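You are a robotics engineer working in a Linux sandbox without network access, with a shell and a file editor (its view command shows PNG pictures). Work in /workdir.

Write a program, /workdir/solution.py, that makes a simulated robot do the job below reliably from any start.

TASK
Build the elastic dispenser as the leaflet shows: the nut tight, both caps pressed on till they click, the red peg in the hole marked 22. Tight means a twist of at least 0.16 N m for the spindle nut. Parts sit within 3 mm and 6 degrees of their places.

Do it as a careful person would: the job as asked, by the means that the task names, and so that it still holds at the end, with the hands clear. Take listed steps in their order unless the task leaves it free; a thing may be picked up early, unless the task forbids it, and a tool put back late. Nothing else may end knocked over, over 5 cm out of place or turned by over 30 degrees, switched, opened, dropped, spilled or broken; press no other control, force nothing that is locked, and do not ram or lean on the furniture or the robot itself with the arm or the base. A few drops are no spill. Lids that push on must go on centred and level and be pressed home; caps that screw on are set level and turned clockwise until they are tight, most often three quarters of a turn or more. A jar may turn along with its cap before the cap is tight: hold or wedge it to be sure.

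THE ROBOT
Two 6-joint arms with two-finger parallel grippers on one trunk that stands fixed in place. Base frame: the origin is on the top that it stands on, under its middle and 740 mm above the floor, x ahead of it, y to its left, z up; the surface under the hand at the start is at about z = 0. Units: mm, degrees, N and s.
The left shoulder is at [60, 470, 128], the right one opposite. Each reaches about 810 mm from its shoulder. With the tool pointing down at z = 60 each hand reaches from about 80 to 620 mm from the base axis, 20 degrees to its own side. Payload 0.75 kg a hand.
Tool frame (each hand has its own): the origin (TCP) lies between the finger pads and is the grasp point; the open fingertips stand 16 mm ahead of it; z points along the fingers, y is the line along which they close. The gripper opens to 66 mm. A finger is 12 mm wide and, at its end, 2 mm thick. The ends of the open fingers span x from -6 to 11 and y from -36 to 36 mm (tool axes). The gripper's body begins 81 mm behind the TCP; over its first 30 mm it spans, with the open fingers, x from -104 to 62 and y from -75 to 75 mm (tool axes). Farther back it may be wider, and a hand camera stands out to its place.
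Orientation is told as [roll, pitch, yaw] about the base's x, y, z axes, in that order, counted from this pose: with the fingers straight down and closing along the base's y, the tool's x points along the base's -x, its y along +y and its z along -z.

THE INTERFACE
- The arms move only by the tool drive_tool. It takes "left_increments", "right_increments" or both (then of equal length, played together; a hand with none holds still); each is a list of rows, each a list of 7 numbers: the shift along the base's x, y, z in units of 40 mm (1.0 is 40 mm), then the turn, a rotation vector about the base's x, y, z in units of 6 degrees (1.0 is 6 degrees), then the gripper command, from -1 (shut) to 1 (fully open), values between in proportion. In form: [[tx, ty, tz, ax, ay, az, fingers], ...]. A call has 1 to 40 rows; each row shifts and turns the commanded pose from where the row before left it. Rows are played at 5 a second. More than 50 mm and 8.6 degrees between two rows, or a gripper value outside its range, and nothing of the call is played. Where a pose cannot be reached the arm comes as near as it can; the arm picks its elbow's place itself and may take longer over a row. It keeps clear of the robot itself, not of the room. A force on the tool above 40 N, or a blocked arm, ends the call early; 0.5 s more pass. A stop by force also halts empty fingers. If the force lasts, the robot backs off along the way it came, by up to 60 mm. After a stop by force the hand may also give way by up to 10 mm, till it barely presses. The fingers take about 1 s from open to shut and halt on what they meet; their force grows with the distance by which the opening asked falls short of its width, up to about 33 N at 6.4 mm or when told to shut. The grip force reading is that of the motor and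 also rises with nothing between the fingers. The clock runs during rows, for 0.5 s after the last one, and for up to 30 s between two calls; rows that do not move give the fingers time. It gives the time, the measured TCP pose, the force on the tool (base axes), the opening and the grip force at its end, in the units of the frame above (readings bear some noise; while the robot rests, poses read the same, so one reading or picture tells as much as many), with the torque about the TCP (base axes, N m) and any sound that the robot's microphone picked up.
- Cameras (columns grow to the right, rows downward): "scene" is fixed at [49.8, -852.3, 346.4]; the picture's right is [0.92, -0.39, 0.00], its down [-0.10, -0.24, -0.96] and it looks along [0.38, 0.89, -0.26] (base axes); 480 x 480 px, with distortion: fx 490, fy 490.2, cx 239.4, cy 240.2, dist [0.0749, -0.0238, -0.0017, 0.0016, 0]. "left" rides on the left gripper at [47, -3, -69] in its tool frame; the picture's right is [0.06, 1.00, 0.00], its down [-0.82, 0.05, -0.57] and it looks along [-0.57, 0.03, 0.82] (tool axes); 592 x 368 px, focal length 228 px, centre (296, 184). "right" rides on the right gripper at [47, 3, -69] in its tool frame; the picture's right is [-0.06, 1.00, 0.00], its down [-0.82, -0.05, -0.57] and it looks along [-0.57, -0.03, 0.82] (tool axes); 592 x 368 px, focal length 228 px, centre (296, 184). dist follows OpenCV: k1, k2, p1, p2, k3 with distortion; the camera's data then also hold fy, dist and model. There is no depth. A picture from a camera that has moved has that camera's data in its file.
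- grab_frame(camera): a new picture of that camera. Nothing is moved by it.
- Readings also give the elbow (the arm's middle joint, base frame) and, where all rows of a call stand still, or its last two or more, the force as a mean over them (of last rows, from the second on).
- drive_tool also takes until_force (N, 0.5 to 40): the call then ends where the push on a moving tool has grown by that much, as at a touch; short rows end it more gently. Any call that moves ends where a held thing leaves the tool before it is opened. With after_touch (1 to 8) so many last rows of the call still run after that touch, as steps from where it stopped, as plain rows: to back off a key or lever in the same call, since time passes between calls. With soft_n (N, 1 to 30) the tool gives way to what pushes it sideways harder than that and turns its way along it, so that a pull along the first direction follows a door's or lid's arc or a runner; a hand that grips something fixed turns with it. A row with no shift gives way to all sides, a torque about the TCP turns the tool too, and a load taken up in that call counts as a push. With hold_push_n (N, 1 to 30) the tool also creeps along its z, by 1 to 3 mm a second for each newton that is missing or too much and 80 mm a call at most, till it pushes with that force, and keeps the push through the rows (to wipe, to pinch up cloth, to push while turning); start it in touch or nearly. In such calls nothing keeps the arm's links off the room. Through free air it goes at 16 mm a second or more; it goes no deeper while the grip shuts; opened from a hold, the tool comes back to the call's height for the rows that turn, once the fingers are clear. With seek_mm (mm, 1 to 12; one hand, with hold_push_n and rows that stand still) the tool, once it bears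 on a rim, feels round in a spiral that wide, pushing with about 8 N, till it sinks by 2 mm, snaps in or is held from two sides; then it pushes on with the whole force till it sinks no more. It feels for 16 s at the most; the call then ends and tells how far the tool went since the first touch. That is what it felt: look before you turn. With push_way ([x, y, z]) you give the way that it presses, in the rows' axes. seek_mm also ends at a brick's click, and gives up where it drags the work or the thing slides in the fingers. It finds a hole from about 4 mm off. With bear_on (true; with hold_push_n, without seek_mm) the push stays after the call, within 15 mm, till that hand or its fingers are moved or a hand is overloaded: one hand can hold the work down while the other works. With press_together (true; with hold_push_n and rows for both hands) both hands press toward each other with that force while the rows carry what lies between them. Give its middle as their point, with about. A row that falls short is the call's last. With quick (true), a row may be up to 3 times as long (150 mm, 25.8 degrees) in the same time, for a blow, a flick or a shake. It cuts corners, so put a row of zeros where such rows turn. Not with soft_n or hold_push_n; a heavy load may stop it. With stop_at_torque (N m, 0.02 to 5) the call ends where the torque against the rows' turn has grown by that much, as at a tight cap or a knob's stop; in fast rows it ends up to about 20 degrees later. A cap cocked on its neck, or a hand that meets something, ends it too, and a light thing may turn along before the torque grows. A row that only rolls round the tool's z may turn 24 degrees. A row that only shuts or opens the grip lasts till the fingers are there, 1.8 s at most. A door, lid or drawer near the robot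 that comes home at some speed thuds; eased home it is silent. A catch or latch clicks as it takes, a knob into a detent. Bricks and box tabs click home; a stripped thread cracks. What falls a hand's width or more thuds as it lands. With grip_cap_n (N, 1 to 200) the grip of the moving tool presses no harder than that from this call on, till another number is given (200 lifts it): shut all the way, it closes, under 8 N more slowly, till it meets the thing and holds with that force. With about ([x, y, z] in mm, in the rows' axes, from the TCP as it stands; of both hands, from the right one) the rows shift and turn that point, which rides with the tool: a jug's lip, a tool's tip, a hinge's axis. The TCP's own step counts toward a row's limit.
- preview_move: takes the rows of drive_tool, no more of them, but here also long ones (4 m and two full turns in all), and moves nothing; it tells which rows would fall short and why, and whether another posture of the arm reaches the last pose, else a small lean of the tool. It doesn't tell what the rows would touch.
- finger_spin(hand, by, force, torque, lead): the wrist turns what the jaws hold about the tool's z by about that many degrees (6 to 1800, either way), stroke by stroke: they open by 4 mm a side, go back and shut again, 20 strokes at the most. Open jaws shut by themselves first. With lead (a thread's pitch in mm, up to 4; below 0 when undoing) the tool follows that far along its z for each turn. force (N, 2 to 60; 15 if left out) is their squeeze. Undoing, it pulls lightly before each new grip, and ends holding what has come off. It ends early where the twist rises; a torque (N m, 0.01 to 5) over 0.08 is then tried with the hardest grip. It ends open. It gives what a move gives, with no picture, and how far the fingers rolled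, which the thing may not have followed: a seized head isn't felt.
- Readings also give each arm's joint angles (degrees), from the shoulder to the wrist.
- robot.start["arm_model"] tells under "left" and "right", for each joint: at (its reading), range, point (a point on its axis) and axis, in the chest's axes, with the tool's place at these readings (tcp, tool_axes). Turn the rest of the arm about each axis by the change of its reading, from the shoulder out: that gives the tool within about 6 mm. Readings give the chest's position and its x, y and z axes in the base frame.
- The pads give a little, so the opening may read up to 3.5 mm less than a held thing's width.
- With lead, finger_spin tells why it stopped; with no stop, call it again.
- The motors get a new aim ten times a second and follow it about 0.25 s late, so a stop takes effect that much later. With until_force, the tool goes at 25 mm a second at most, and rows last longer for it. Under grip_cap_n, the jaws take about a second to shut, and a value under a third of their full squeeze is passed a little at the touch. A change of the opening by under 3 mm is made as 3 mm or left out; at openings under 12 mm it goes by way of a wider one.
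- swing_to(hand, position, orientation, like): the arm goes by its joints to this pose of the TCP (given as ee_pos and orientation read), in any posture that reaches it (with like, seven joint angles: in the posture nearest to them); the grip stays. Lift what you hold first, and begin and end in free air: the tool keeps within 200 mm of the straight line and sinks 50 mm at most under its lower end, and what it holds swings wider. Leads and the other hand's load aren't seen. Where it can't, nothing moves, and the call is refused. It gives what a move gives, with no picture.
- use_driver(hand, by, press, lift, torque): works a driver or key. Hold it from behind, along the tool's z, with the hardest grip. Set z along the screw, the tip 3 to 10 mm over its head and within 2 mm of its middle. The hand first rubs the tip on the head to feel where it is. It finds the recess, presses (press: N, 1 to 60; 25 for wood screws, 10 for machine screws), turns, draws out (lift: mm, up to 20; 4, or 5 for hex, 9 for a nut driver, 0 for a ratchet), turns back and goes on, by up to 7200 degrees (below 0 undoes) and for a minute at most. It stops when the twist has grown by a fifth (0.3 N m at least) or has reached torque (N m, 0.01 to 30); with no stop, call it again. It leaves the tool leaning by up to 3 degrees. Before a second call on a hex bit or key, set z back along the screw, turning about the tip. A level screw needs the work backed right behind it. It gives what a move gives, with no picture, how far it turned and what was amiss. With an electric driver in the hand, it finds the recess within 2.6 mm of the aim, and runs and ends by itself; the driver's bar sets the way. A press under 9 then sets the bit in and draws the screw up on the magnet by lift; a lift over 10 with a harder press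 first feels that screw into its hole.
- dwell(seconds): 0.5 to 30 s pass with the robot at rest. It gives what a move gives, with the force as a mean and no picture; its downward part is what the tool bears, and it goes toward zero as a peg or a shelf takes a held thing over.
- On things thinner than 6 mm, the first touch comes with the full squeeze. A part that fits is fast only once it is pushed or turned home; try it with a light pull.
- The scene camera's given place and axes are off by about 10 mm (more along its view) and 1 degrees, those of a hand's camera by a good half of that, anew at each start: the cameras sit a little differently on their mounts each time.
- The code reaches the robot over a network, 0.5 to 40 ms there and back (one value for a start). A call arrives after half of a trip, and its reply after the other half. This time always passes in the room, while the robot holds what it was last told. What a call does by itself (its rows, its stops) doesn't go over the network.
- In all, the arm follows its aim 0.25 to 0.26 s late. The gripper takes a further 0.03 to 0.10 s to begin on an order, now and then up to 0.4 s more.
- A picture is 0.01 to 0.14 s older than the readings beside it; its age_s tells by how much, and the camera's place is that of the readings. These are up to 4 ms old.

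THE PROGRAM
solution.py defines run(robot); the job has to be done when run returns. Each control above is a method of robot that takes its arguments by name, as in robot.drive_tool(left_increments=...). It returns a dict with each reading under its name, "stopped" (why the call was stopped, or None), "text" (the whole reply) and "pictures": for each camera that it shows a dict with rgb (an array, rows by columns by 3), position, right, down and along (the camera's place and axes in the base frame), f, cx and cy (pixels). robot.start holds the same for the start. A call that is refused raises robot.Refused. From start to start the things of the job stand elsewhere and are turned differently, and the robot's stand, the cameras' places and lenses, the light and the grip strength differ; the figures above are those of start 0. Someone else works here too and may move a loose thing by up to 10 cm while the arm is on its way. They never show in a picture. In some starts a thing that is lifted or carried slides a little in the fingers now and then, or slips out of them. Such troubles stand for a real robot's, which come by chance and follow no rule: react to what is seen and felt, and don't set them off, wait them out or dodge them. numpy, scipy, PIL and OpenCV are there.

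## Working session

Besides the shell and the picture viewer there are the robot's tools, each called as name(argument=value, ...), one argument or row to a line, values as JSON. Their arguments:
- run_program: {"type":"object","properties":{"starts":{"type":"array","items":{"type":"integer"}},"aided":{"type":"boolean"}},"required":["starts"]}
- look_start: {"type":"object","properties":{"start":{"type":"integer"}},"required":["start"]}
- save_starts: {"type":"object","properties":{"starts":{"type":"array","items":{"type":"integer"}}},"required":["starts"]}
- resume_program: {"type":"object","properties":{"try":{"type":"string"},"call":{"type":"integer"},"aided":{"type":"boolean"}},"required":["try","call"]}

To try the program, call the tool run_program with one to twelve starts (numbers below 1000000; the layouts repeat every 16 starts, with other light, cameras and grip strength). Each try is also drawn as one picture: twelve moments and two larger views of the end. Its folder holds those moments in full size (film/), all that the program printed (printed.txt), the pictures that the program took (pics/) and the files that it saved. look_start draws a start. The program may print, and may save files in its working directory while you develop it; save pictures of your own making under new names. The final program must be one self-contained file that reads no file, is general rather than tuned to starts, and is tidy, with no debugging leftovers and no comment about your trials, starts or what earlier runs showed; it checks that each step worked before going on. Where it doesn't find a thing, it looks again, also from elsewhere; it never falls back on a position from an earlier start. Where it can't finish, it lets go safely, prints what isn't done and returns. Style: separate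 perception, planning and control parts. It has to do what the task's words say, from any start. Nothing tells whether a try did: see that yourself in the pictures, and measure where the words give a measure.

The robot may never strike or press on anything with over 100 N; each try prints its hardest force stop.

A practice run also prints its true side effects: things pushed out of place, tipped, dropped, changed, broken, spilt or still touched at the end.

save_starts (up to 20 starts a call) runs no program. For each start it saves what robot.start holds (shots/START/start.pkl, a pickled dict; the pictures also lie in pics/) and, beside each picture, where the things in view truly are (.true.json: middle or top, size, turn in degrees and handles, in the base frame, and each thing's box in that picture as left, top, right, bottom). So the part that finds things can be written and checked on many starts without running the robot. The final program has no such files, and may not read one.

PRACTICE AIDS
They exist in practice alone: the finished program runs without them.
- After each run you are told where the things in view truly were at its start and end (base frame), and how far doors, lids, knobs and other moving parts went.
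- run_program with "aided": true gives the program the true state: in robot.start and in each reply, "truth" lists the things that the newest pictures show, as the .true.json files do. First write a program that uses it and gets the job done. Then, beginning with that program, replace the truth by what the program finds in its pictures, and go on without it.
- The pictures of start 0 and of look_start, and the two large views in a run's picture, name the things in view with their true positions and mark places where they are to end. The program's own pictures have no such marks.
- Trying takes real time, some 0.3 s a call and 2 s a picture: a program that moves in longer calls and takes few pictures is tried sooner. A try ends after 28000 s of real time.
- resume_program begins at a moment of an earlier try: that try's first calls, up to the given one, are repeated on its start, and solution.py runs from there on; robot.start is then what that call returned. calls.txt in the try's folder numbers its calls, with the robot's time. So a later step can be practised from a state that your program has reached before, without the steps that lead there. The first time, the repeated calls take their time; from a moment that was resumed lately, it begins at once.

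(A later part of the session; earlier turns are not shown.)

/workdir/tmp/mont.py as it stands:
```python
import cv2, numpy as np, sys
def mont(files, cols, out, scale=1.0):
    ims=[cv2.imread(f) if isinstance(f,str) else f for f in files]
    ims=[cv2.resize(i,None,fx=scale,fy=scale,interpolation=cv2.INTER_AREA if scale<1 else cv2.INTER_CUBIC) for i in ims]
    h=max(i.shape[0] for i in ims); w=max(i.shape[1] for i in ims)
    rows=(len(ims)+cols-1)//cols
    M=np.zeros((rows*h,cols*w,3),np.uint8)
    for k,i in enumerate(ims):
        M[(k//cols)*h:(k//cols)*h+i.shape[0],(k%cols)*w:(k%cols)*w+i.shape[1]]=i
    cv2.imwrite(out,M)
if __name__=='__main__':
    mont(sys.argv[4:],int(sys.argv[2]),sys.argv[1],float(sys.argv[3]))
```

```bash
cd /workdir; ls runs/*/; cat runs/004*/printed.txt
```

```text
runs/002_start0/:
calls.txt
film
film.png
pics
printed.txt
solution.py

runs/003_start7/:
pics

runs/004_start0/:
calls.txt
film
film.png
log.pkl
pics
printed.txt
solution.py
/workdir/runs/004_start0 True 2
go l t 2.2 cmd [200. 300. 250.] err [-0.1 -0.8  4. ] [-0.2 -0.1 -0.3] F [1.8, -2.1, 0.7] 
go r t 5.3 cmd [340. -70. 130.] err [-1.4 -3.  -5.2] [-0.5  1.5 -0.1] F [1.2, 2.1, -0.8] 
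still r t 6.5 cmd [340. -70. 130.] err [-1.4 -3.  -5. ] [-0.5  1.5 -0.1] F [1.2, 1.6, 0.4] 
still r t 7.6 cmd [340. -70. 130.] err [-1.4 -3.  -4.9] [-0.5  1.5 -0.1] F [0.3, 1.5, -0.3] 
still r t 8.7 cmd [340. -70. 130.] err [-1.5 -3.  -4.8] [-0.5  1.5 -0.1] F [1.6, 1.2, -0.6] 
step0 1 r t 9.5 cmd [341. -70. 130.] err [-2.5 -2.9 -4.7] [-0.5  1.5  0. ] F [1.4, 1.4, 0.3] 
step0 1 r t 10.2 cmd [342. -70. 130.] err [-3.7 -2.6 -4.4] [-0.4  1.5  0.1] F [-0.2, 0.4, -1.5] 
step0 1 r t 10.9 cmd [343. -70. 130.] err [-4.7 -2.5 -4.2] [-0.4  1.5  0.2] F [-0.5, 0.1, -0.7] 
step0 1 r t 11.7 cmd [344. -70. 130.] err [-4.9 -3.4 -4.3] [-0.4  1.5  0.2] F [-0.6, -1.3, -1.4] 
step0 1 r t 12.4 cmd [345. -70. 130.] err [-4.6 -3.5 -3.9] [-0.4  1.5  0.2] F [-1.5, -0.1, -0.4] 
step0 1 r t 13.1 cmd [346. -70. 130.] err [-4.6 -3.5 -2.8] [-0.3  1.3  0.2] F [-1.9, -1.5, -2.0] 
step0 -1 r t 13.8 cmd [345. -70. 130.] err [-3.6 -3.5 -2.6] [-0.3  1.3  0.2] F [-1.3, 0.2, 0.0] 
step0 -1 r t 14.6 cmd [344. -70. 130.] err [-2.5 -3.5 -2.6] [-0.3  1.3  0.2] F [0.1, 0.0, -0.4] 
step0 -1 r t 15.3 cmd [343. -70. 130.] err [-1.5 -3.5 -2.5] [-0.3  1.3  0.2] F [0.8, 0.0, 1.0] 
step0 -1 r t 16.0 cmd [342. -70. 130.] err [-0.5 -3.5 -2.5] [-0.3  1.3  0.2] F [1.1, 0.3, 1.3] 
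step0 -1 r t 16.8 cmd [341. -70. 130.] err [ 0.1 -3.4 -2.5] [-0.2  1.4  0.1] F [1.6, 1.1, 0.6] 
step0 -1 r t 17.5 cmd [340. -70. 130.] err [-0.1 -3.5 -4. ] [-0.3  1.5  0.1] F [2.3, 2.7, 0.8] 
step0 -1 r t 18.2 cmd [339. -70. 130.] err [ 0.6 -3.4 -4.1] [-0.3  1.5  0.2] F [2.3, 1.5, -0.3] 
step0 -1 r t 18.9 cmd [338. -70. 130.] err [ 0.  -3.1 -4.7] [-0.4  1.5  0.2] F [1.6, 1.5, 0.3] 
step1 1 r t 19.7 cmd [338. -69. 130.] err [-0.5 -3.8 -4.7] [-0.4  1.5  0.2] F [1.2, 2.0, -0.1] 
step1 1 r t 20.4 cmd [338. -68. 130.] err [-1.2 -4.5 -4.4] [-0.4  1.5  0.2] F [0.2, 0.9, -1.4] 
step1 1 r t 21.1 cmd [338. -67. 130.] err [-1.3 -5.5 -4.3] [-0.4  1.5  0.2] F [-0.8, -1.0, -1.1] 
step1 1 r t 21.8 cmd [338. -66. 130.] err [-1.9 -5.6 -3.7] [-0.4  1.5  0.2] F [-1.8, -2.0, -0.9] 
step1 1 r t 22.6 cmd [338. -65. 130.] err [-1.8 -5.6 -2.9] [-0.3  1.3  0.1] F [-1.3, -1.9, -0.1] 
step1 1 r t 23.3 cmd [338. -64. 130.] err [-1.7 -6.  -1.8] [-0.2  1.3  0.1] F [-1.3, -2.8, -1.2] 
step1 -1 r t 24.0 cmd [338. -65. 130.] err [-1.7 -4.9 -1.7] [-0.2  1.3  0.1] F [-1.5, -1.4, -1.2] 
step1 -1 r t 24.8 cmd [338. -66. 130.] err [-1.6 -3.8 -1.6] [-0.2  1.3  0.1] F [0.0, -0.2, -0.1] 
step1 -1 r t 25.5 cmd [338. -67. 130.] err [-1.6 -2.8 -1.6] [-0.2  1.3  0.1] F [0.8, 0.7, -0.2] 
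step1 -1 r t 26.2 cmd [338. -68. 130.] err [-1.6 -1.8 -1.6] [-0.2  1.3  0.1] F [2.0, 2.1, 0.0] 
step1 -1 r t 26.9 cmd [338. -69. 130.] err [-1.9 -1.6 -2.7] [-0.3  1.3  0.1] F [1.6, 1.8, 1.0] 
step1 -1 r t 27.7 cmd [338. -70. 130.] err [-2.4 -1.  -4. ] [-0.4  1.5  0.1] F [1.6, 2.1, -0.1] 
step1 -1 r t 28.4 cmd [338. -71. 130.] err [-2.7 -0.6 -4.3] [-0.4  1.5  0.2] F [1.8, 3.5, 0.3] 
step1 -1 r t 29.1 cmd [338. -72. 130.] err [-2.8 -1.  -5.3] [-0.6  1.6  0.2] F [1.3, 2.5, 0.2] 
step2 1 r t 29.8 cmd [338. -72. 131.] err [-2.7 -1.2 -6.3] [-0.6  1.6  0.2] F [1.2, 2.4, -1.5] 
step2 1 r t 30.6 cmd [338. -72. 132.] err [-3.2 -1.9 -7. ] [-0.7  1.6  0.2] F [1.0, 2.1, -1.3] 
step2 1 r t 31.3 cmd [338. -72. 133.] err [-3.2 -2.  -7.9] [-0.7  1.6  0.2] F [1.4, 2.2, -1.5] 
step2 1 r t 32.0 cmd [338. -72. 134.] err [-3.4 -2.4 -7.8] [-0.7  1.6  0.2] F [0.0, 1.1, -1.2] 
step2 1 r t 32.8 cmd [338. -72. 135.] err [-3.6 -2.7 -8.7] [-0.8  1.7  0.2] F [1.0, 0.7, -1.2] 
step2 1 r t 33.5 cmd [338. -72. 136.] err [-4.1 -3.4 -9.5] [-1.   1.9  0.2] F [0.6, 0.0, -2.6] 
step2 -1 r t 34.2 cmd [338. -72. 135.] err [-4.1 -3.4 -8.1] [-0.9  1.8  0.2] F [1.3, 1.7, -0.5] 
step2 -1 r t 35.0 cmd [338. -72. 134.] err [-3.8 -3.2 -7.1] [-0.8  1.7  0.2] F [0.8, 1.5, -0.6] 
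step2 -1 r t 35.7 cmd [338. -72. 133.] err [-3.5 -2.8 -5.8] [-0.8  1.7  0.2] F [1.2, 2.1, -0.5] 
step2 -1 r t 36.4 cmd [338. -72. 132.] err [-3.1 -2.1 -4.3] [-0.5  1.5  0.2] F [1.4, 1.2, -0.4] 
step2 -1 r t 37.1 cmd [338. -72. 131.] err [-2.8 -1.7 -3.1] [-0.4  1.4  0.2] F [1.2, 3.3, -0.2] 
step2 -1 r t 37.9 cmd [338. -72. 130.] err [-2.6 -1.5 -2. ] [-0.3  1.3  0.2] F [1.4, 2.3, 0.1] 
step2 -1 r t 38.6 cmd [338. -72. 129.] err [-2.5 -1.3 -1.4] [-0.2  1.3  0.2] F [1.3, 1.5, 0.5] 
step2 -1 r t 39.3 cmd [338. -72. 128.] err [-2.7 -2.  -1.8] [-0.3  1.3  0.2] F [2.1, 1.9, 0.8] 
go r t 40.5 cmd [340. -70. 130.] err [-5.  -3.9 -3.1] [-0.4  1.4  0.2] F [-1.4, -1.4, -0.8] 
go r t 43.2 cmd [340. -70. 100.] err [-4.6 -3.4  2. ] [0.  0.  0.5] F [-2.2, -3.5, -0.3] 
go r t 46.2 cmd [300. -60. 100.] err [-0.1 -3.2 -5.8] [-0.7  1.6 -0.7] F [1.6, 3.3, -0.2] 
go r t 48.5 cmd [300. -60.  90.] err [ 0.  -4.2 -3.5] [-0.5  0.9 -0.1] F [2.0, 2.9, 0.3] 
go r t 51.1 cmd [330. -10. 130.] err [ -3.6  -5.  -12.7] [-1.4  2.2 -0.1] F [0.6, 0.3, -1.1] 
go r t 52.5 cmd [330.  30. 150.] err [-0.4 -5.8 -8.6] [-0.8  1.8  0.2] F [1.0, -0.4, 0.9] 
go r t 54.6 cmd [330. -60. 200.] err [-2.5 -2.3  1.4] [0.2 1.4 0.1] F [-2.8, -3.7, -0.9] 
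go r t 57.2 cmd [320. -20. 220.] err [ 1.8 -3.   1.6] [ 0.3 -0.   0. ] F [-3.6, -4.9, -2.0] 
go r t 60.8 cmd [ 380. -120.  110.] err [-2.2 -1.5 -6. ] [-0.8  2.4 -0.2] F [2.5, 3.1, -0.4] 
go r t 62.9 cmd [ 260. -190.   70.] err [-0.5 -4.   2.1] [-0.1  1.6 -0.2] F [1.5, 1.2, -0.7] 
go r t 65.7 cmd [ 230. -240.   70.] err [-0.5 -3.9  3.7] [ 0.3  0.  -0.1] F [1.2, 1.6, -1.1] 
go r t 68.1 cmd [ 330. -230.   60.] err [-4.7 -4.9  4.5] [ 0.6  1.2 -0.2] F [-2.6, -1.2, -0.7] 
go r t 70.0 cmd [ 430. -320.   80.] err [-3.7 -4.5  2.6] [1.1 0.9 0.1] F [-1.7, -1.5, 0.4] 
go r t 72.2 cmd [ 470. -150.   80.] err [-3.2 -7.  -0.2] [0.4 1.3 0.1] F [-1.5, -1.3, 0.3] 
go r t 75.6 cmd [ 200. -300.  250.] err [ 1.3 -3.2  4.5] [ 0.4 -0.2 -0.1] F [0.1, 0.3, 0.2] 
go l t 78.3 cmd [350. 130. 150.] err [-0.8  3.8  0.8] [-0.1  1.1  0.7] F [-2.0, 3.3, 0.2] 
go l t 80.1 cmd [350. 130. 130.] err [-0.8  1.  -4.6] [ 0.3  1.4 -0.4] F [2.0, -1.6, -0.1] 
go l t 82.9 cmd [320. 120. 130.] err [0.5 4.5 0.7] [ 0.2  0.1 -0. ] F [-2.0, 2.6, -0.6] 
go l t 84.4 cmd [300. 100. 200.] err [ 1.2  2.6 -3.7] [0.4 0.3 0.1] F [-1.2, 1.3, -1.8] 
go l t 87.4 cmd [300.  40. 120.] err [3.2 2.6 3.3] [-0.5  0.7  0.3] F [0.0, 0.7, 1.1] 
go l t 89.8 cmd [300.  40. 200.] err [ 0.7  1.9 -2. ] [ 0.1  0.2 -0.4] F [-1.8, 3.8, -0.8] 
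go l t 92.3 cmd [350.  20. 130.] err [ -2.3   0.2 -11.9] [ 0.8  1.3 -0.3] F [2.3, -3.8, -0.8] 
go l t 94.5 cmd [280. 160. 100.] err [-2.6 -0.6 -3. ] [ 0.   1.4 -0.4] F [1.6, -2.7, -0.6] 
go l t 96.5 cmd [210. 280. 110.] err [-1.2 -0.3  3.6] [-0.4  0.8  0. ] F [1.1, -1.8, -0.6] 
go l t 99.5 cmd [480. 330. 100.] err [-5.1 -0.4 -1.5] [-0.9  0.6 -0.6] F [-3.6, 1.0, -0.5] 
go l t 101.6 cmd [480. 170.  80.] err [-3.6  3.3 -1.7] [-0.4  1.3  0.2] F [-2.9, 2.0, -0.8] 
go l t 103.2 cmd [500. 100. 100.] err [-0.9  3.9 -2.1] [-0.5  1.1 -0. ] F [-0.2, 0.8, 0.2] 
go l t 105.2 cmd [420. 215.  70.] err [-3.  -0.8 -5.9] [-0.3  1.3 -0.5] F [3.4, -2.5, -1.1] 
```

```bash
cd /workdir; python3 - <<'E'
import cv2,sys,pickle
sys.path.insert(0,'tmp')
from mont import mont
L=pickle.load(open('runs/004_start0/log.pkl','rb'))
ims=[]
for i,(h,r,p) in enumerate(L):
    im=p['rgb'][:,:,::-1].copy(); cv2.putText(im,str(i),(5,360),0,1,(0,255,255),2); ims.append(im)
mont(ims[:14],3,'tmp/m.png',1.1)
mont(ims[14:],3,'tmp/m2.png',1.1)
E
```

```text
(no output)
```

View /workdir/tmp/m.png

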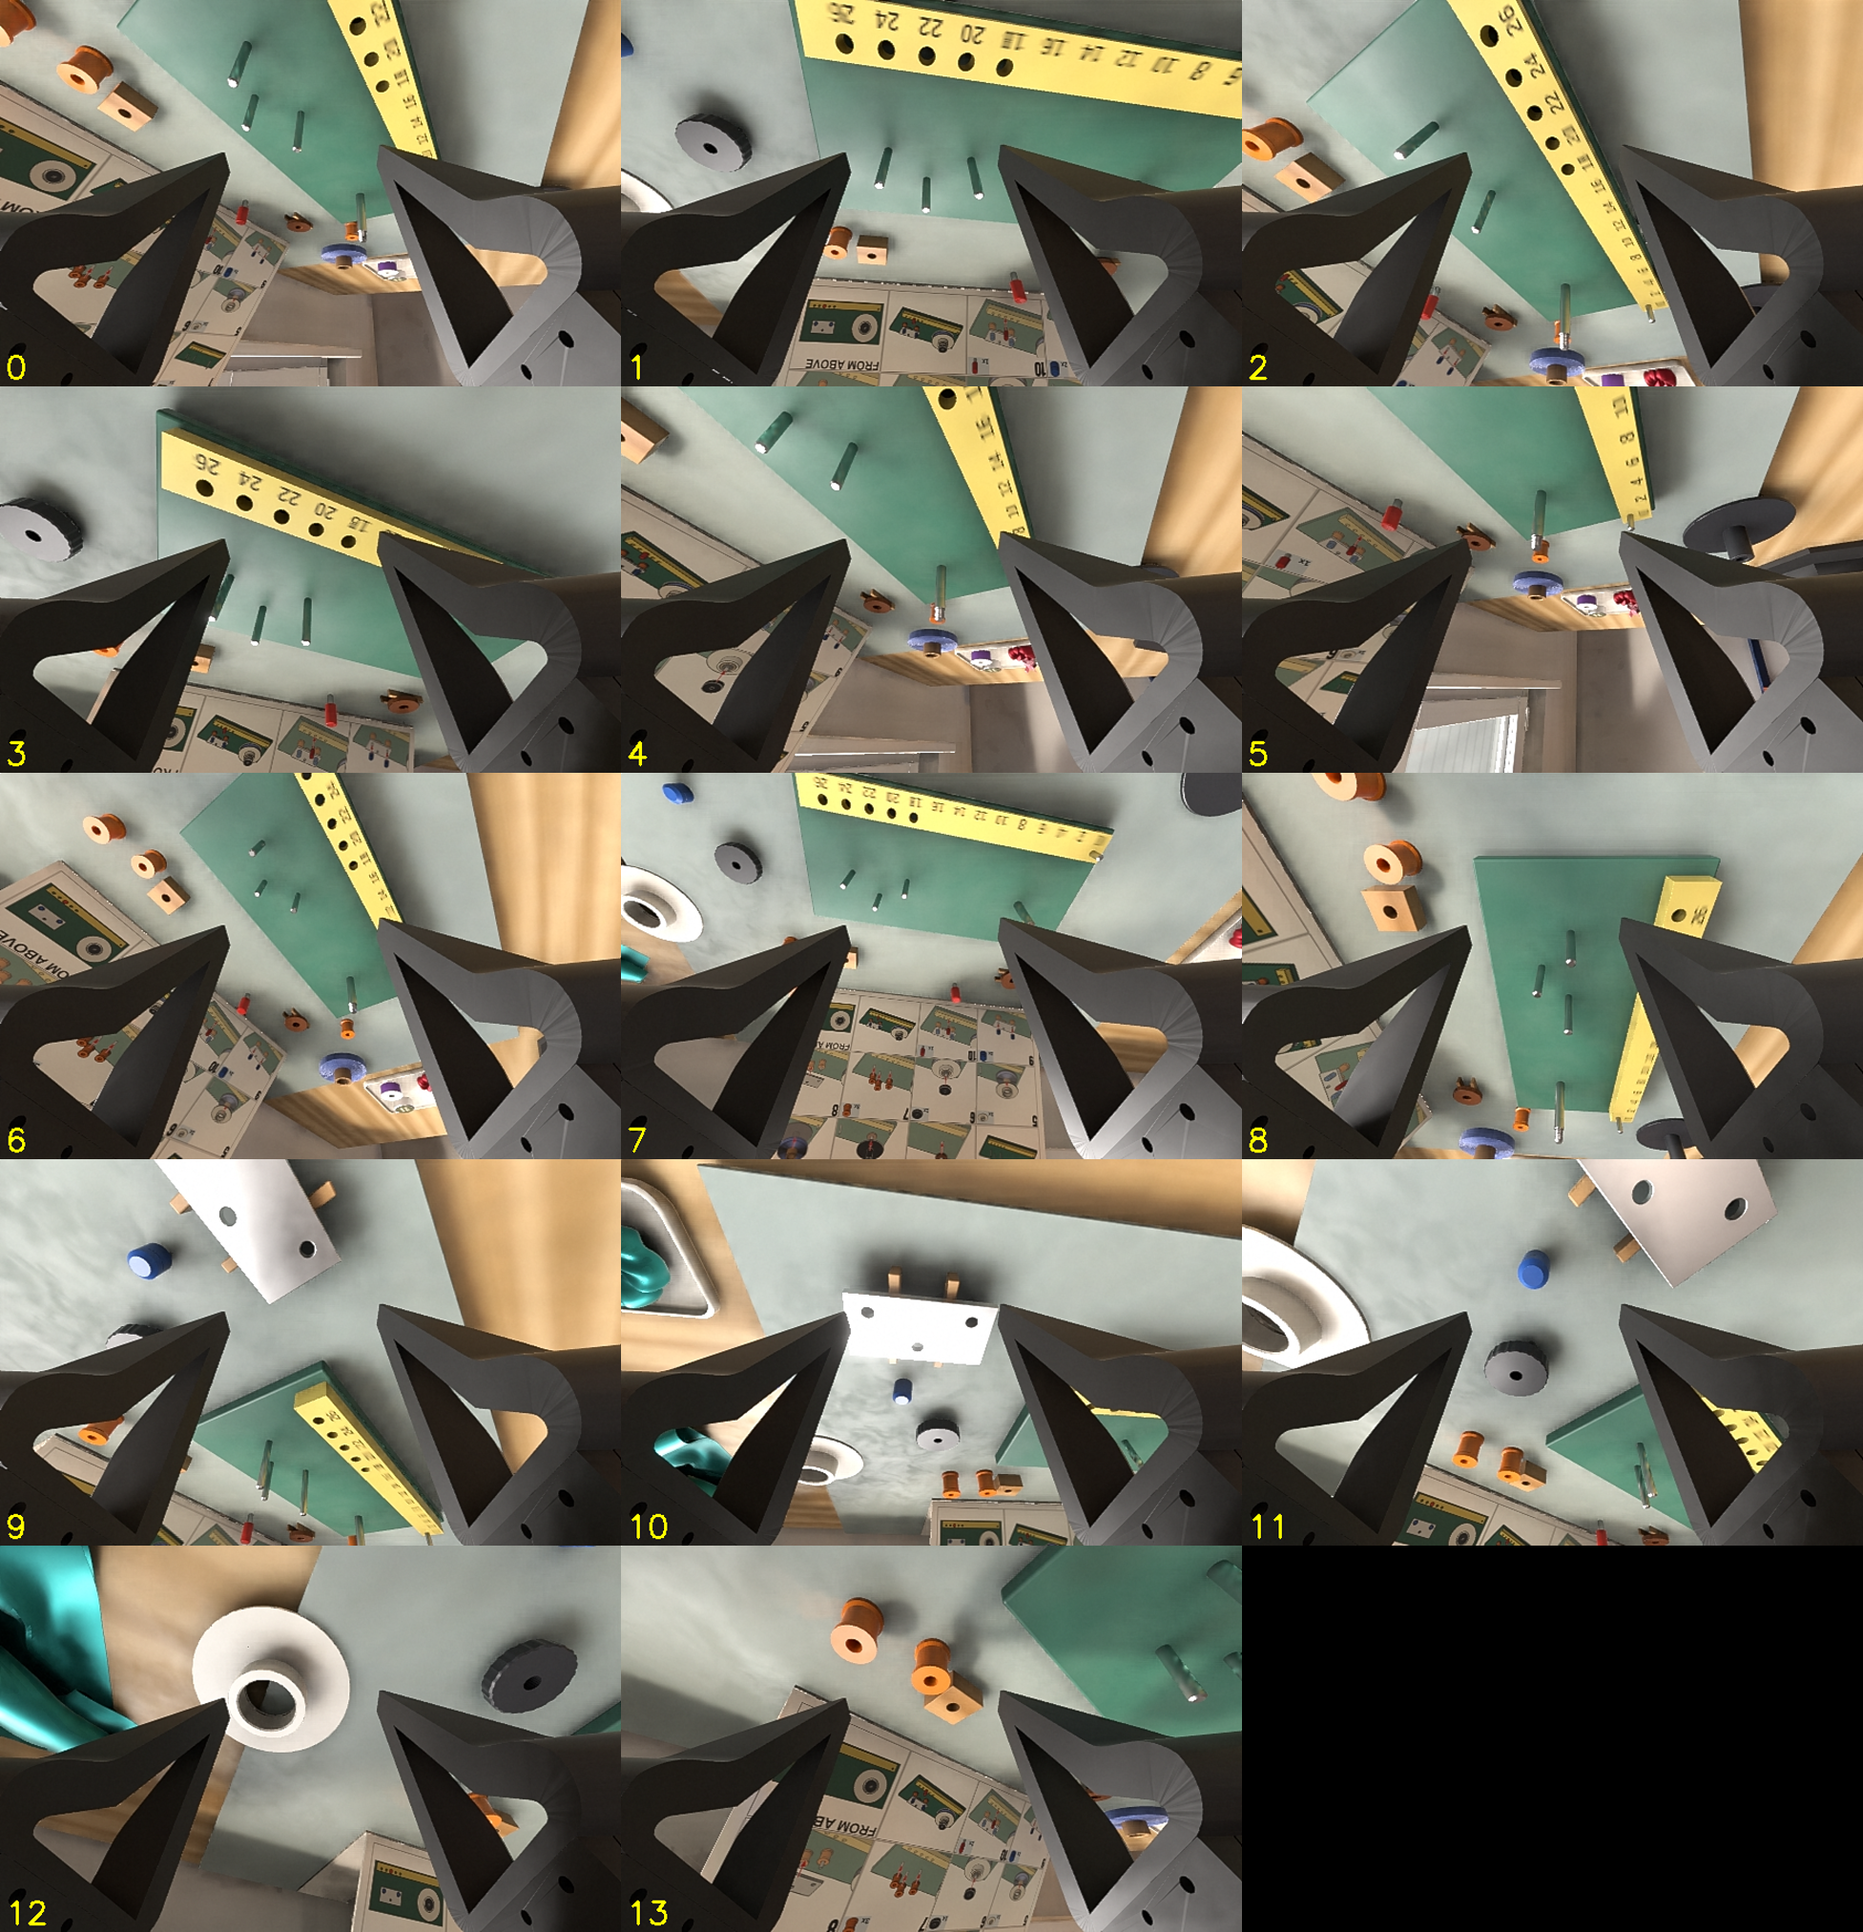

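View /workdir/tmp/m2.png

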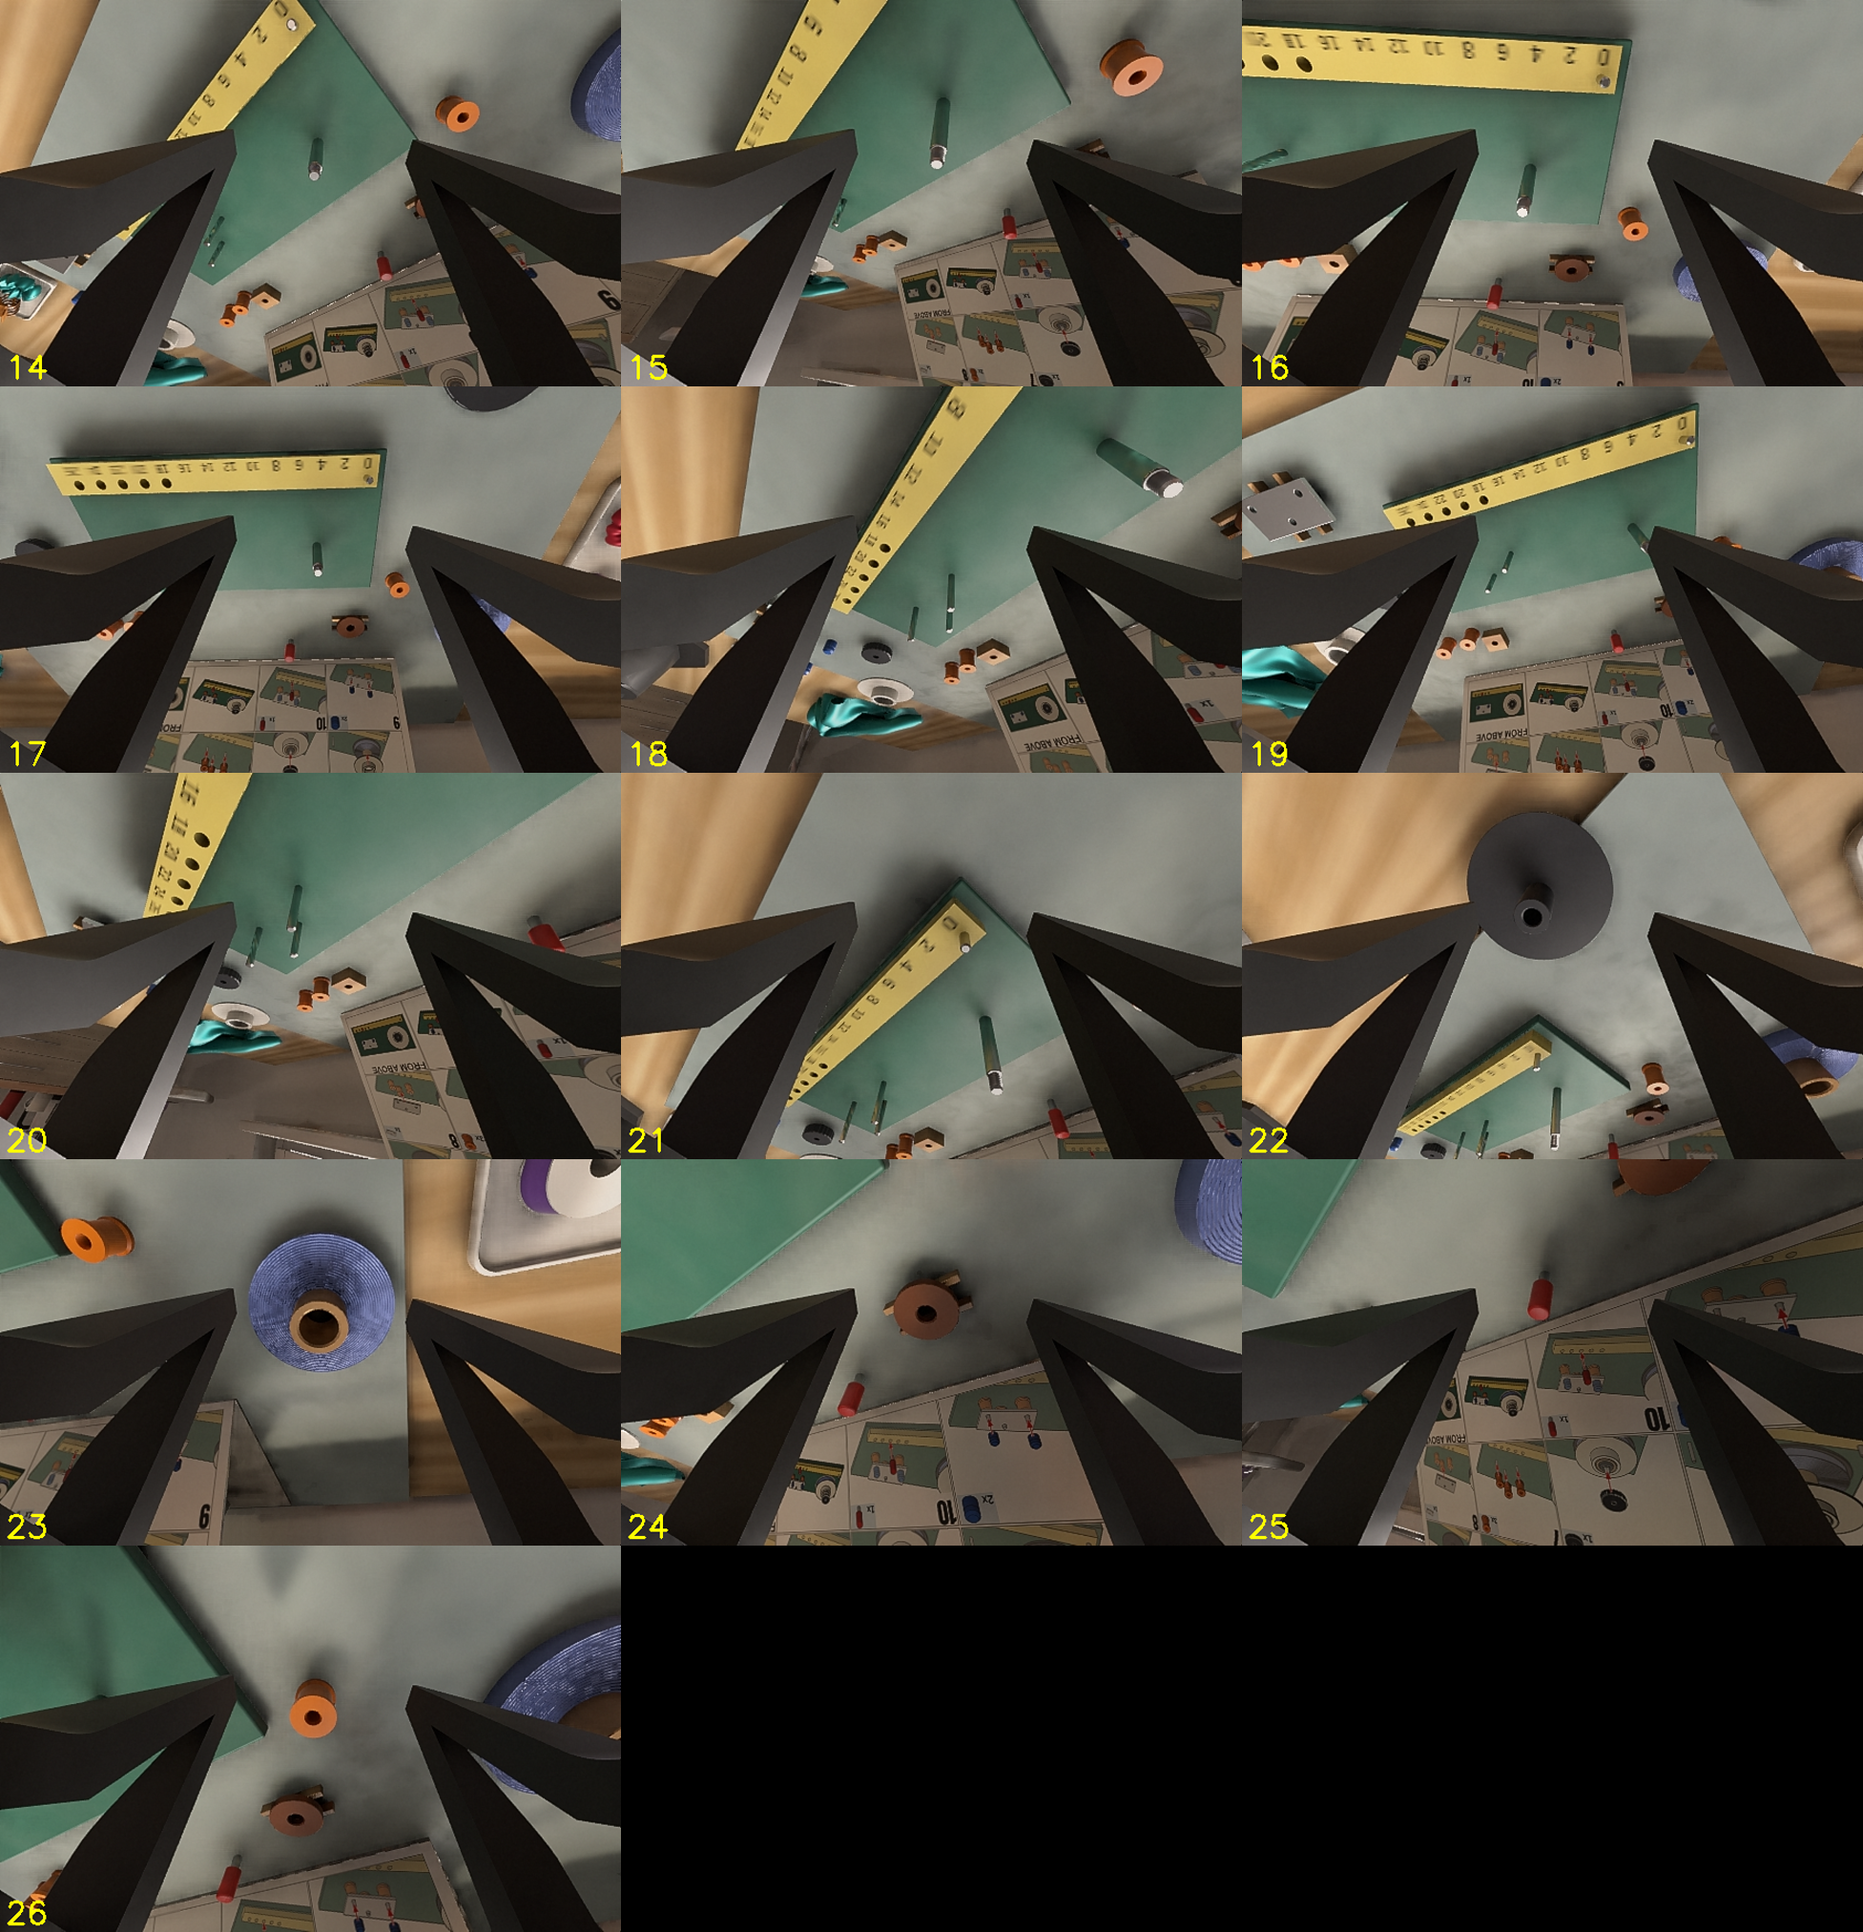

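```bash
cd /workdir; cat > tmp/ba0.py <<'E'
import pickle,numpy as np
from scipy.optimize import least_squares
from scipy.spatial.transform import Rotation as Rot
np.set_printoptions(precision=1,suppress=True,linewidth=160)
L=pickle.load(open('runs/004_start0/log.pkl','rb'))
O={7:((630,784),dict(h26=(834,811),h24=(858,816),h22=(882,821),h20=(905,825),h18=(927,829),A=(855,901),B=(887,921),C=(918,908),Sb=(1035,918),Z=(1116,869),p1f=(826,927),r0n=(1131,845),r0f=(1119,874),r1f=(812,819))),
1:((630,0),dict(h26=(856,44),h24=(899,50),h22=(940,56),h20=(980,62),h18=(1019,68),A=(891,189),B=(939,212),C=(992,199),r1f=(817,58))),
8:((1260,784),dict(p1f=(1496,871),p1n=(1745,872),r1f=(1689,892),r1n=(1747,894),h26=(1703,928),A=(1593,977),B=(1559,1009),C=(1591,1047),S=(1581,1156),Sb=(1582,1100),Z=(1643,1148))),
9:((0,1176),dict(p1n=(328,1386),b1n=(328,1381),r1n=(328,1412),r1f=(300,1424),h26=(323,1441),h24=(337,1456),h22=(349,1469),h20=(360,1481),h18=(371,1491))),
17:((0,392),dict(h26=(81,492),h24=(103,492),h22=(125,491),h20=(147,491),h18=(169,490),r1n=(47,470),r1f=(62,502),r0n=(386,461),r0f=(382,494),p0n=(392,457),p0f=(377,595),S=(323,580),Sb=(321,552),Z=(376,489))),
21:((630,784),dict(p0n=(973,895),r0n=(970,919),r0f=(1000,946),Z=(979,962),S=(1012,1107),Sb=(999,1034),A=(856,1157),B=(888,1152),C=(892,1141))),
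14:((0,0),dict(S=(319,179),Sb=(321,144),Z=(296,25),p0f=(423,140),p1f=(217,289),r0f=(320,25))),
18:((630,392),dict(S=(1190,496),Sb=(1124,457),A=(924,648),B=(963,639),C=(965,617),h18=(897,556),h20=(885,572),h22=(876,586),h24=(867,598),h26=(860,609),p1f=(947,655),r1f=(858,623)))}
P0=dict(ph=10,rh=24,ru0=-150,ru1=150,rvn=-70,rvf=-40,h22=85,hs=20,hv=-48,Au=115,Av=10,Bu=85,Bv=30,Cu=55,Cv=10,pz=50,Su=-95,Sv=20,Zu=-140,Zv=-48,Zz=40)
def pts(p):
    d=dict(p0n=(-155,-75,p['ph']),p0f=(-155,75,p['ph']),p1n=(155,-75,p['ph']),p1f=(155,75,p['ph']),b1n=(155,-75,0),
     r0n=(p['ru0'],p['rvn'],p['rh']),r0f=(p['ru0'],p['rvf'],p['rh']),r1n=(p['ru1'],p['rvn'],p['rh']),r1f=(p['ru1'],p['rvf'],p['rh']),
     S=(p['Su'],p['Sv'],74),Sb=(p['Su'],p['Sv'],p['ph']),Z=(p['Zu'],p['Zv'],p['Zz']))
    for k in 'ABC': d[k]=(p[k+'u'],p[k+'v'],p['pz'])
    for n in range(18,28,2): d[f'h{n}']=(p['h22']+(n-22)/2*p['hs'],p['hv'],p['rh'])
    return d
Rb=Rot.from_euler('z',-90,degrees=True).as_matrix(); tb=np.array([354,21,12.])
def res(x):
    p=dict(zip(P0,x)); D=pts(p); out=[]
    for j,(i,(off,ob)) in enumerate(O.items()):
        c=L[i][2]; d=x[len(P0)+6*j:][:6]
        R=Rot.from_rotvec(d[3:],degrees=True).as_matrix()@np.c_[c['right'],c['down'],c['along']]; t=c['position']+d[:3]
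        for k,uv in ob.items():
            X=R.T@(Rb@D[k]+tb-t); out+=list(X[:2]/X[2]*c['f']+[296,184]-(np.array(uv)-off)/1.0645)
        out+=list(d*0.01)
    return np.array(out)
s=least_squares(res,np.r_[list(P0.values()),np.zeros(6*len(O))],loss='soft_l1')
print({k:round(float(v),1) for k,v in zip(P0,s.x)}); print(np.std(s.fun)); print(s.x[len(P0):].reshape(-1,6))
E
python3 tmp/ba0.py
python3 - <<'E'
import pickle,numpy as np
from scipy.spatial.transform import Rotation as Rot
np.set_printoptions(precision=3,suppress=True,linewidth=160)
L=pickle.load(open('/workdir/runs/004_start0/log.pkl','rb'))
for h,d,p in L[::3]:
    R=Rot.from_euler('xyz',d[h+'_orientation'],degrees=True).as_matrix()@np.diag([-1,1,-1])
    print(h,R.T@(p['position']-d[h+'_ee_pos']),R.T@p['along'],R.T@p['right'],p['age_s'])
E
```

```text
{'ph': 14.8, 'rh': 29.6, 'ru0': -146.5, 'ru1': 146.4, 'rvn': -71.1, 'rvf': -44.4, 'h22': 86.1, 'hs': 19.8, 'hv': -52.9, 'Au': 106.0, 'Av': 12.8, 'Bu': 76.0, 'Bv': 31.6, 'Cu': 45.7, 'Cv': 12.5, 'pz': 54.7, 'Su': -90.2, 'Sv': 18.6, 'Zu': -136.3, 'Zv': -52.5, 'Zz': 41.8}
1.1204978367109522
[[-13.   11.3   6.9   1.1  -4.9   2.9]
 [-19.5  14.7   3.1  -1.8  -8.2   5. ]
 [ -8.4   7.8  14.2  -1.1  -6.3   5.5]
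 [-14.    9.9  39.2  -6.1  -2.2   4.9]
 [ 11.7   0.5   8.8   0.4   3.5   2.2]
 [  0.5   2.8   2.1  -0.8   2.3   2.3]
 [ -1.9   1.1   4.5  -0.4   1.2   1.9]
 [ -1.3  -2.    5.2   0.1   2.2   3.3]]
right [ 47.262   2.122 -67.735] [-0.574 -0.034  0.818] [-0.059  0.998  0.   ] 0.032
right [ 46.462   2.297 -67.708] [-0.574 -0.034  0.818] [-0.06   0.998 -0.   ] 0.028
right [ 46.999   2.242 -67.778] [-0.574 -0.034  0.818] [-0.058  0.998  0.001] 0.017
right [ 46.838   2.343 -67.457] [-0.573 -0.035  0.819] [-0.061  0.998 -0.   ] 0.047
right [ 46.783   2.403 -67.938] [-0.574 -0.036  0.818] [-0.059  0.998  0.002] 0.049
left [ 45.861  -3.583 -68.397] [-0.574  0.035  0.818] [ 0.061  0.998 -0.   ] 0.016
left [ 45.735  -3.25  -68.947] [-0.575  0.034  0.817] [0.06  0.998 0.001] 0.019
left [ 46.021  -3.6   -69.208] [-0.575  0.035  0.818] [0.061 0.998 0.   ] 0.031
left [ 46.257  -3.799 -69.328] [-0.575  0.034  0.818] [0.06  0.998 0.001] 0.034
```

```bash
cd /workdir; python3 - <<'E'
import cv2,sys,pickle,numpy as np
sys.path.insert(0,'tmp')
from mont import mont
L=pickle.load(open('runs/004_start0/log.pkl','rb'))
C=[(1,290,170),(3,205,70),(9,290,210),(18,490,75),(9,145,95),(11,260,195),(12,255,130),(13,290,125),(22,280,115),(23,305,150),(24,290,140),(25,283,130)]
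ims=[]
for i,x,y in C:
    im=L[i][2]['rgb'][:,:,::-1]; c=cv2.getRectSubPix(np.ascontiguousarray(im),(121,101),(x,y)).astype(np.float32)
    c=np.clip(c*min(2,255/np.percentile(c,99)),0,255).astype(np.uint8)
    ims.append(cv2.resize(c,None,fx=4,fy=4,interpolation=cv2.INTER_CUBIC))
mont(ims,4,'tmp/m.png',1)
E
```

```text
(no output)
```

View /workdir/tmp/m.png

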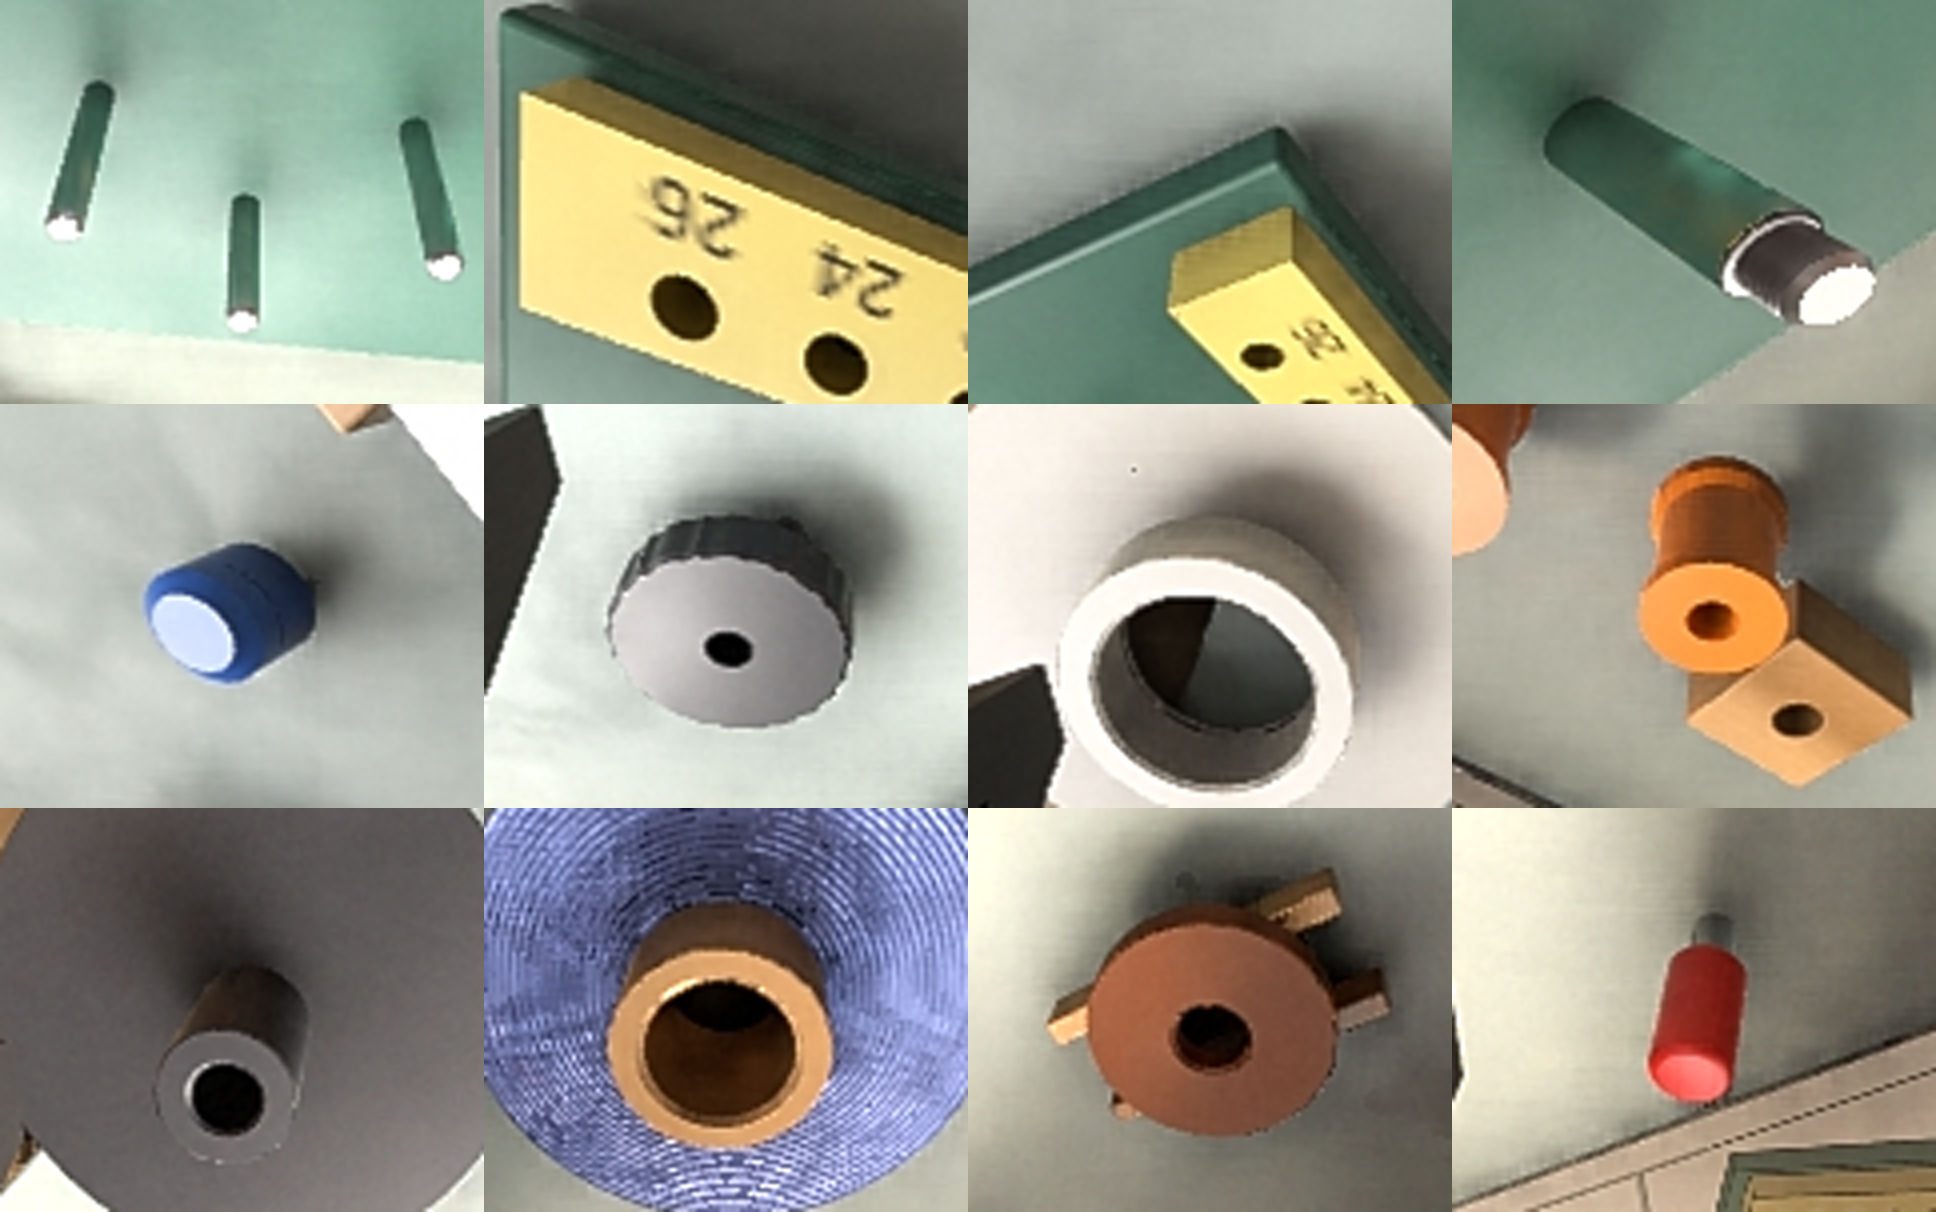

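```bash
cd /workdir; cat > solution.py <<'E'
import numpy as np, cv2, pickle, os
from scipy.spatial.transform import Rotation as Rot
SH={'left':np.array([60,470.]),'right':np.array([60,-470.])}
def toolR(yaw,tilt,roll=0):
    return Rot.from_euler('xyz',[roll,-tilt,yaw],degrees=True)
def run(robot):
    st=robot.start; LOG=[]
    base=[t for t in st['truth'] if t['name']=='dispenser base'][0]
    bc=np.array(base['centre'][:2])
    cmd={h:[np.array(st[h+'_ee_pos']),Rot.from_euler('xyz',st[h+'_orientation'],degrees=True)] for h in('left','right')}
    last={'r':st}
    def go(h,p,R,g=1,still=2):
        p=np.array(p,float)
        d=p-cmd[h][0]; w=(R*cmd[h][1].inv()).as_rotvec(degrees=True)
        n=int(max(np.linalg.norm(d)/30,np.linalg.norm(w)/6))+1
        rows=[list(d/n/40)+list(w/n/6)+[g]]*n+[[0]*6+[g]]*still
        r=robot.drive_tool(**{h+'_increments':rows})
        cmd[h]=[p,R]; last['r']=r
        return r
    def rad(h,p): d=np.array(p[:2])-SH[h]; return np.degrees(np.arctan2(d[1],d[0]))
    def pic(h,c=None):
        c=c or h
        r=robot.grab_frame(camera=c); d={k:v for k,v in last['r'].items() if k!='pictures'}; d['cmd']=(cmd[c][0].copy(),cmd[c][1].as_matrix())
        LOG.append((c,d,r['pictures'][c]))
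    rng=np.random.default_rng(1)
    for h,o,s in (('right','left',-1),('left','right',1)):
        go(o,[200,-s*330,250],toolR(0,0))
        p=[230,s*60,110]
        for g in (1,0.4,-0.2,-0.6,-1):
            go(h,[150,s*150,110],toolR(rad(h,[150,s*150]),0),g,still=6); pic(h)
        for k in range(22):
            while True:
                tgt=bc+[rng.uniform(-50,20),s*rng.uniform(-20,110)]
                z=rng.uniform(110,230); t=rng.uniform(-10,25); yaw=rad(h,tgt)+rng.uniform(-80,80)
                back=(z+20)*np.tan(np.radians(t+22))-20
                p=np.r_[tgt-back*np.array([np.cos(np.radians(yaw)),np.sin(np.radians(yaw))]),z]
                R=toolR(yaw,t,rng.uniform(-8,8)); w=p-200*R.apply([0,0,-1.])
                if np.linalg.norm(w-np.r_[SH[h],128])<585 and p[0]>150: break
            go(h,p,R); pic(h)
            if k%4==0:
                d=rng.normal(size=3)*12
                go(h,p+d+[0,0,20],R*Rot.from_rotvec(rng.normal(size=3)*5,degrees=True)); go(h,p,R); pic(h)
    go('right',[300,-40,150],toolR(0,0),-0.2); go('left',[300,110,150],toolR(-90,35)); pic('left')
    go('right',[300,-40,150],toolR(90,0),-0.2);  pic('left')
    pickle.dump(LOG,open('log.pkl','wb'))
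E
mkdir -p src; cat > src/10_geometry.py <<'E'
# ----------------------------------------------------------------------------
# Geometry helpers (4 x 4 poses, mm and radians unless a name says degrees)
# ----------------------------------------------------------------------------

UP = np.array([0.0, 0.0, 1.0])


def unit(v):
    v = np.asarray(v, float)
    return v / np.maximum(np.linalg.norm(v, axis=-1, keepdims=True), 1e-12)


def turn(rotvec):
    return cv2.Rodrigues(np.asarray(rotvec, float))[0]


def turn_of(R):
    return Rotation.from_matrix(R).as_rotvec()


def turn_z(degrees):
    return turn(UP * np.radians(degrees))


def turn_between(a, b):
    """The smallest rotation that takes direction a to direction b."""
    a, b = unit(a), unit(b)
    axis = np.cross(a, b)
    if np.linalg.norm(axis) < 1e-9:
        return np.eye(3) if a @ b > 0 else turn(np.pi * unit(np.cross(a, [0.6, 0.8, 0.1])))
    return turn(unit(axis) * np.arctan2(np.linalg.norm(axis), a @ b))


def pose(R=None, p=(0, 0, 0)):
    T = np.eye(4)
    if R is not None:
        T[:3, :3] = R
    T[:3, 3] = p
    return T


def inverse(T):
    return pose(T[:3, :3].T, -T[:3, :3].T @ T[:3, 3])


def apply(T, points):
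    return np.asarray(points, float) @ T[:3, :3].T + T[:3, 3]


def shifted(T, offset):
    return pose(T[:3, :3], T[:3, 3] + offset)


def small(x):
    """The pose for a shift x[:3] and a rotation vector x[3:]."""
    return pose(turn(x[3:]), x[:3])


def offset_of(T):
    return np.r_[T[:3, 3], turn_of(T[:3, :3])]


def bearing(v):
    return np.degrees(np.arctan2(v[1], v[0]))


def heading(degrees):
    return np.array([np.cos(np.radians(degrees)), np.sin(np.radians(degrees)), 0.0])


def wrap(degrees):
    return (degrees + 180.0) % 360.0 - 180.0


def angle_between(a, b):
    return np.degrees(np.arccos(np.clip(unit(a) @ unit(b), -1, 1)))


def gap(a, b):
    """The level distance between two points."""
    return float(np.hypot(a[0] - b[0], a[1] - b[1]))


E
cat > src/00_head.py <<'E'
"""Builds the elastic dispenser in the order of its leaflet."""

import cv2
import numpy as np
from scipy.optimize import least_squares
from scipy.spatial.transform import Rotation

E
```

```text
(no output)
```

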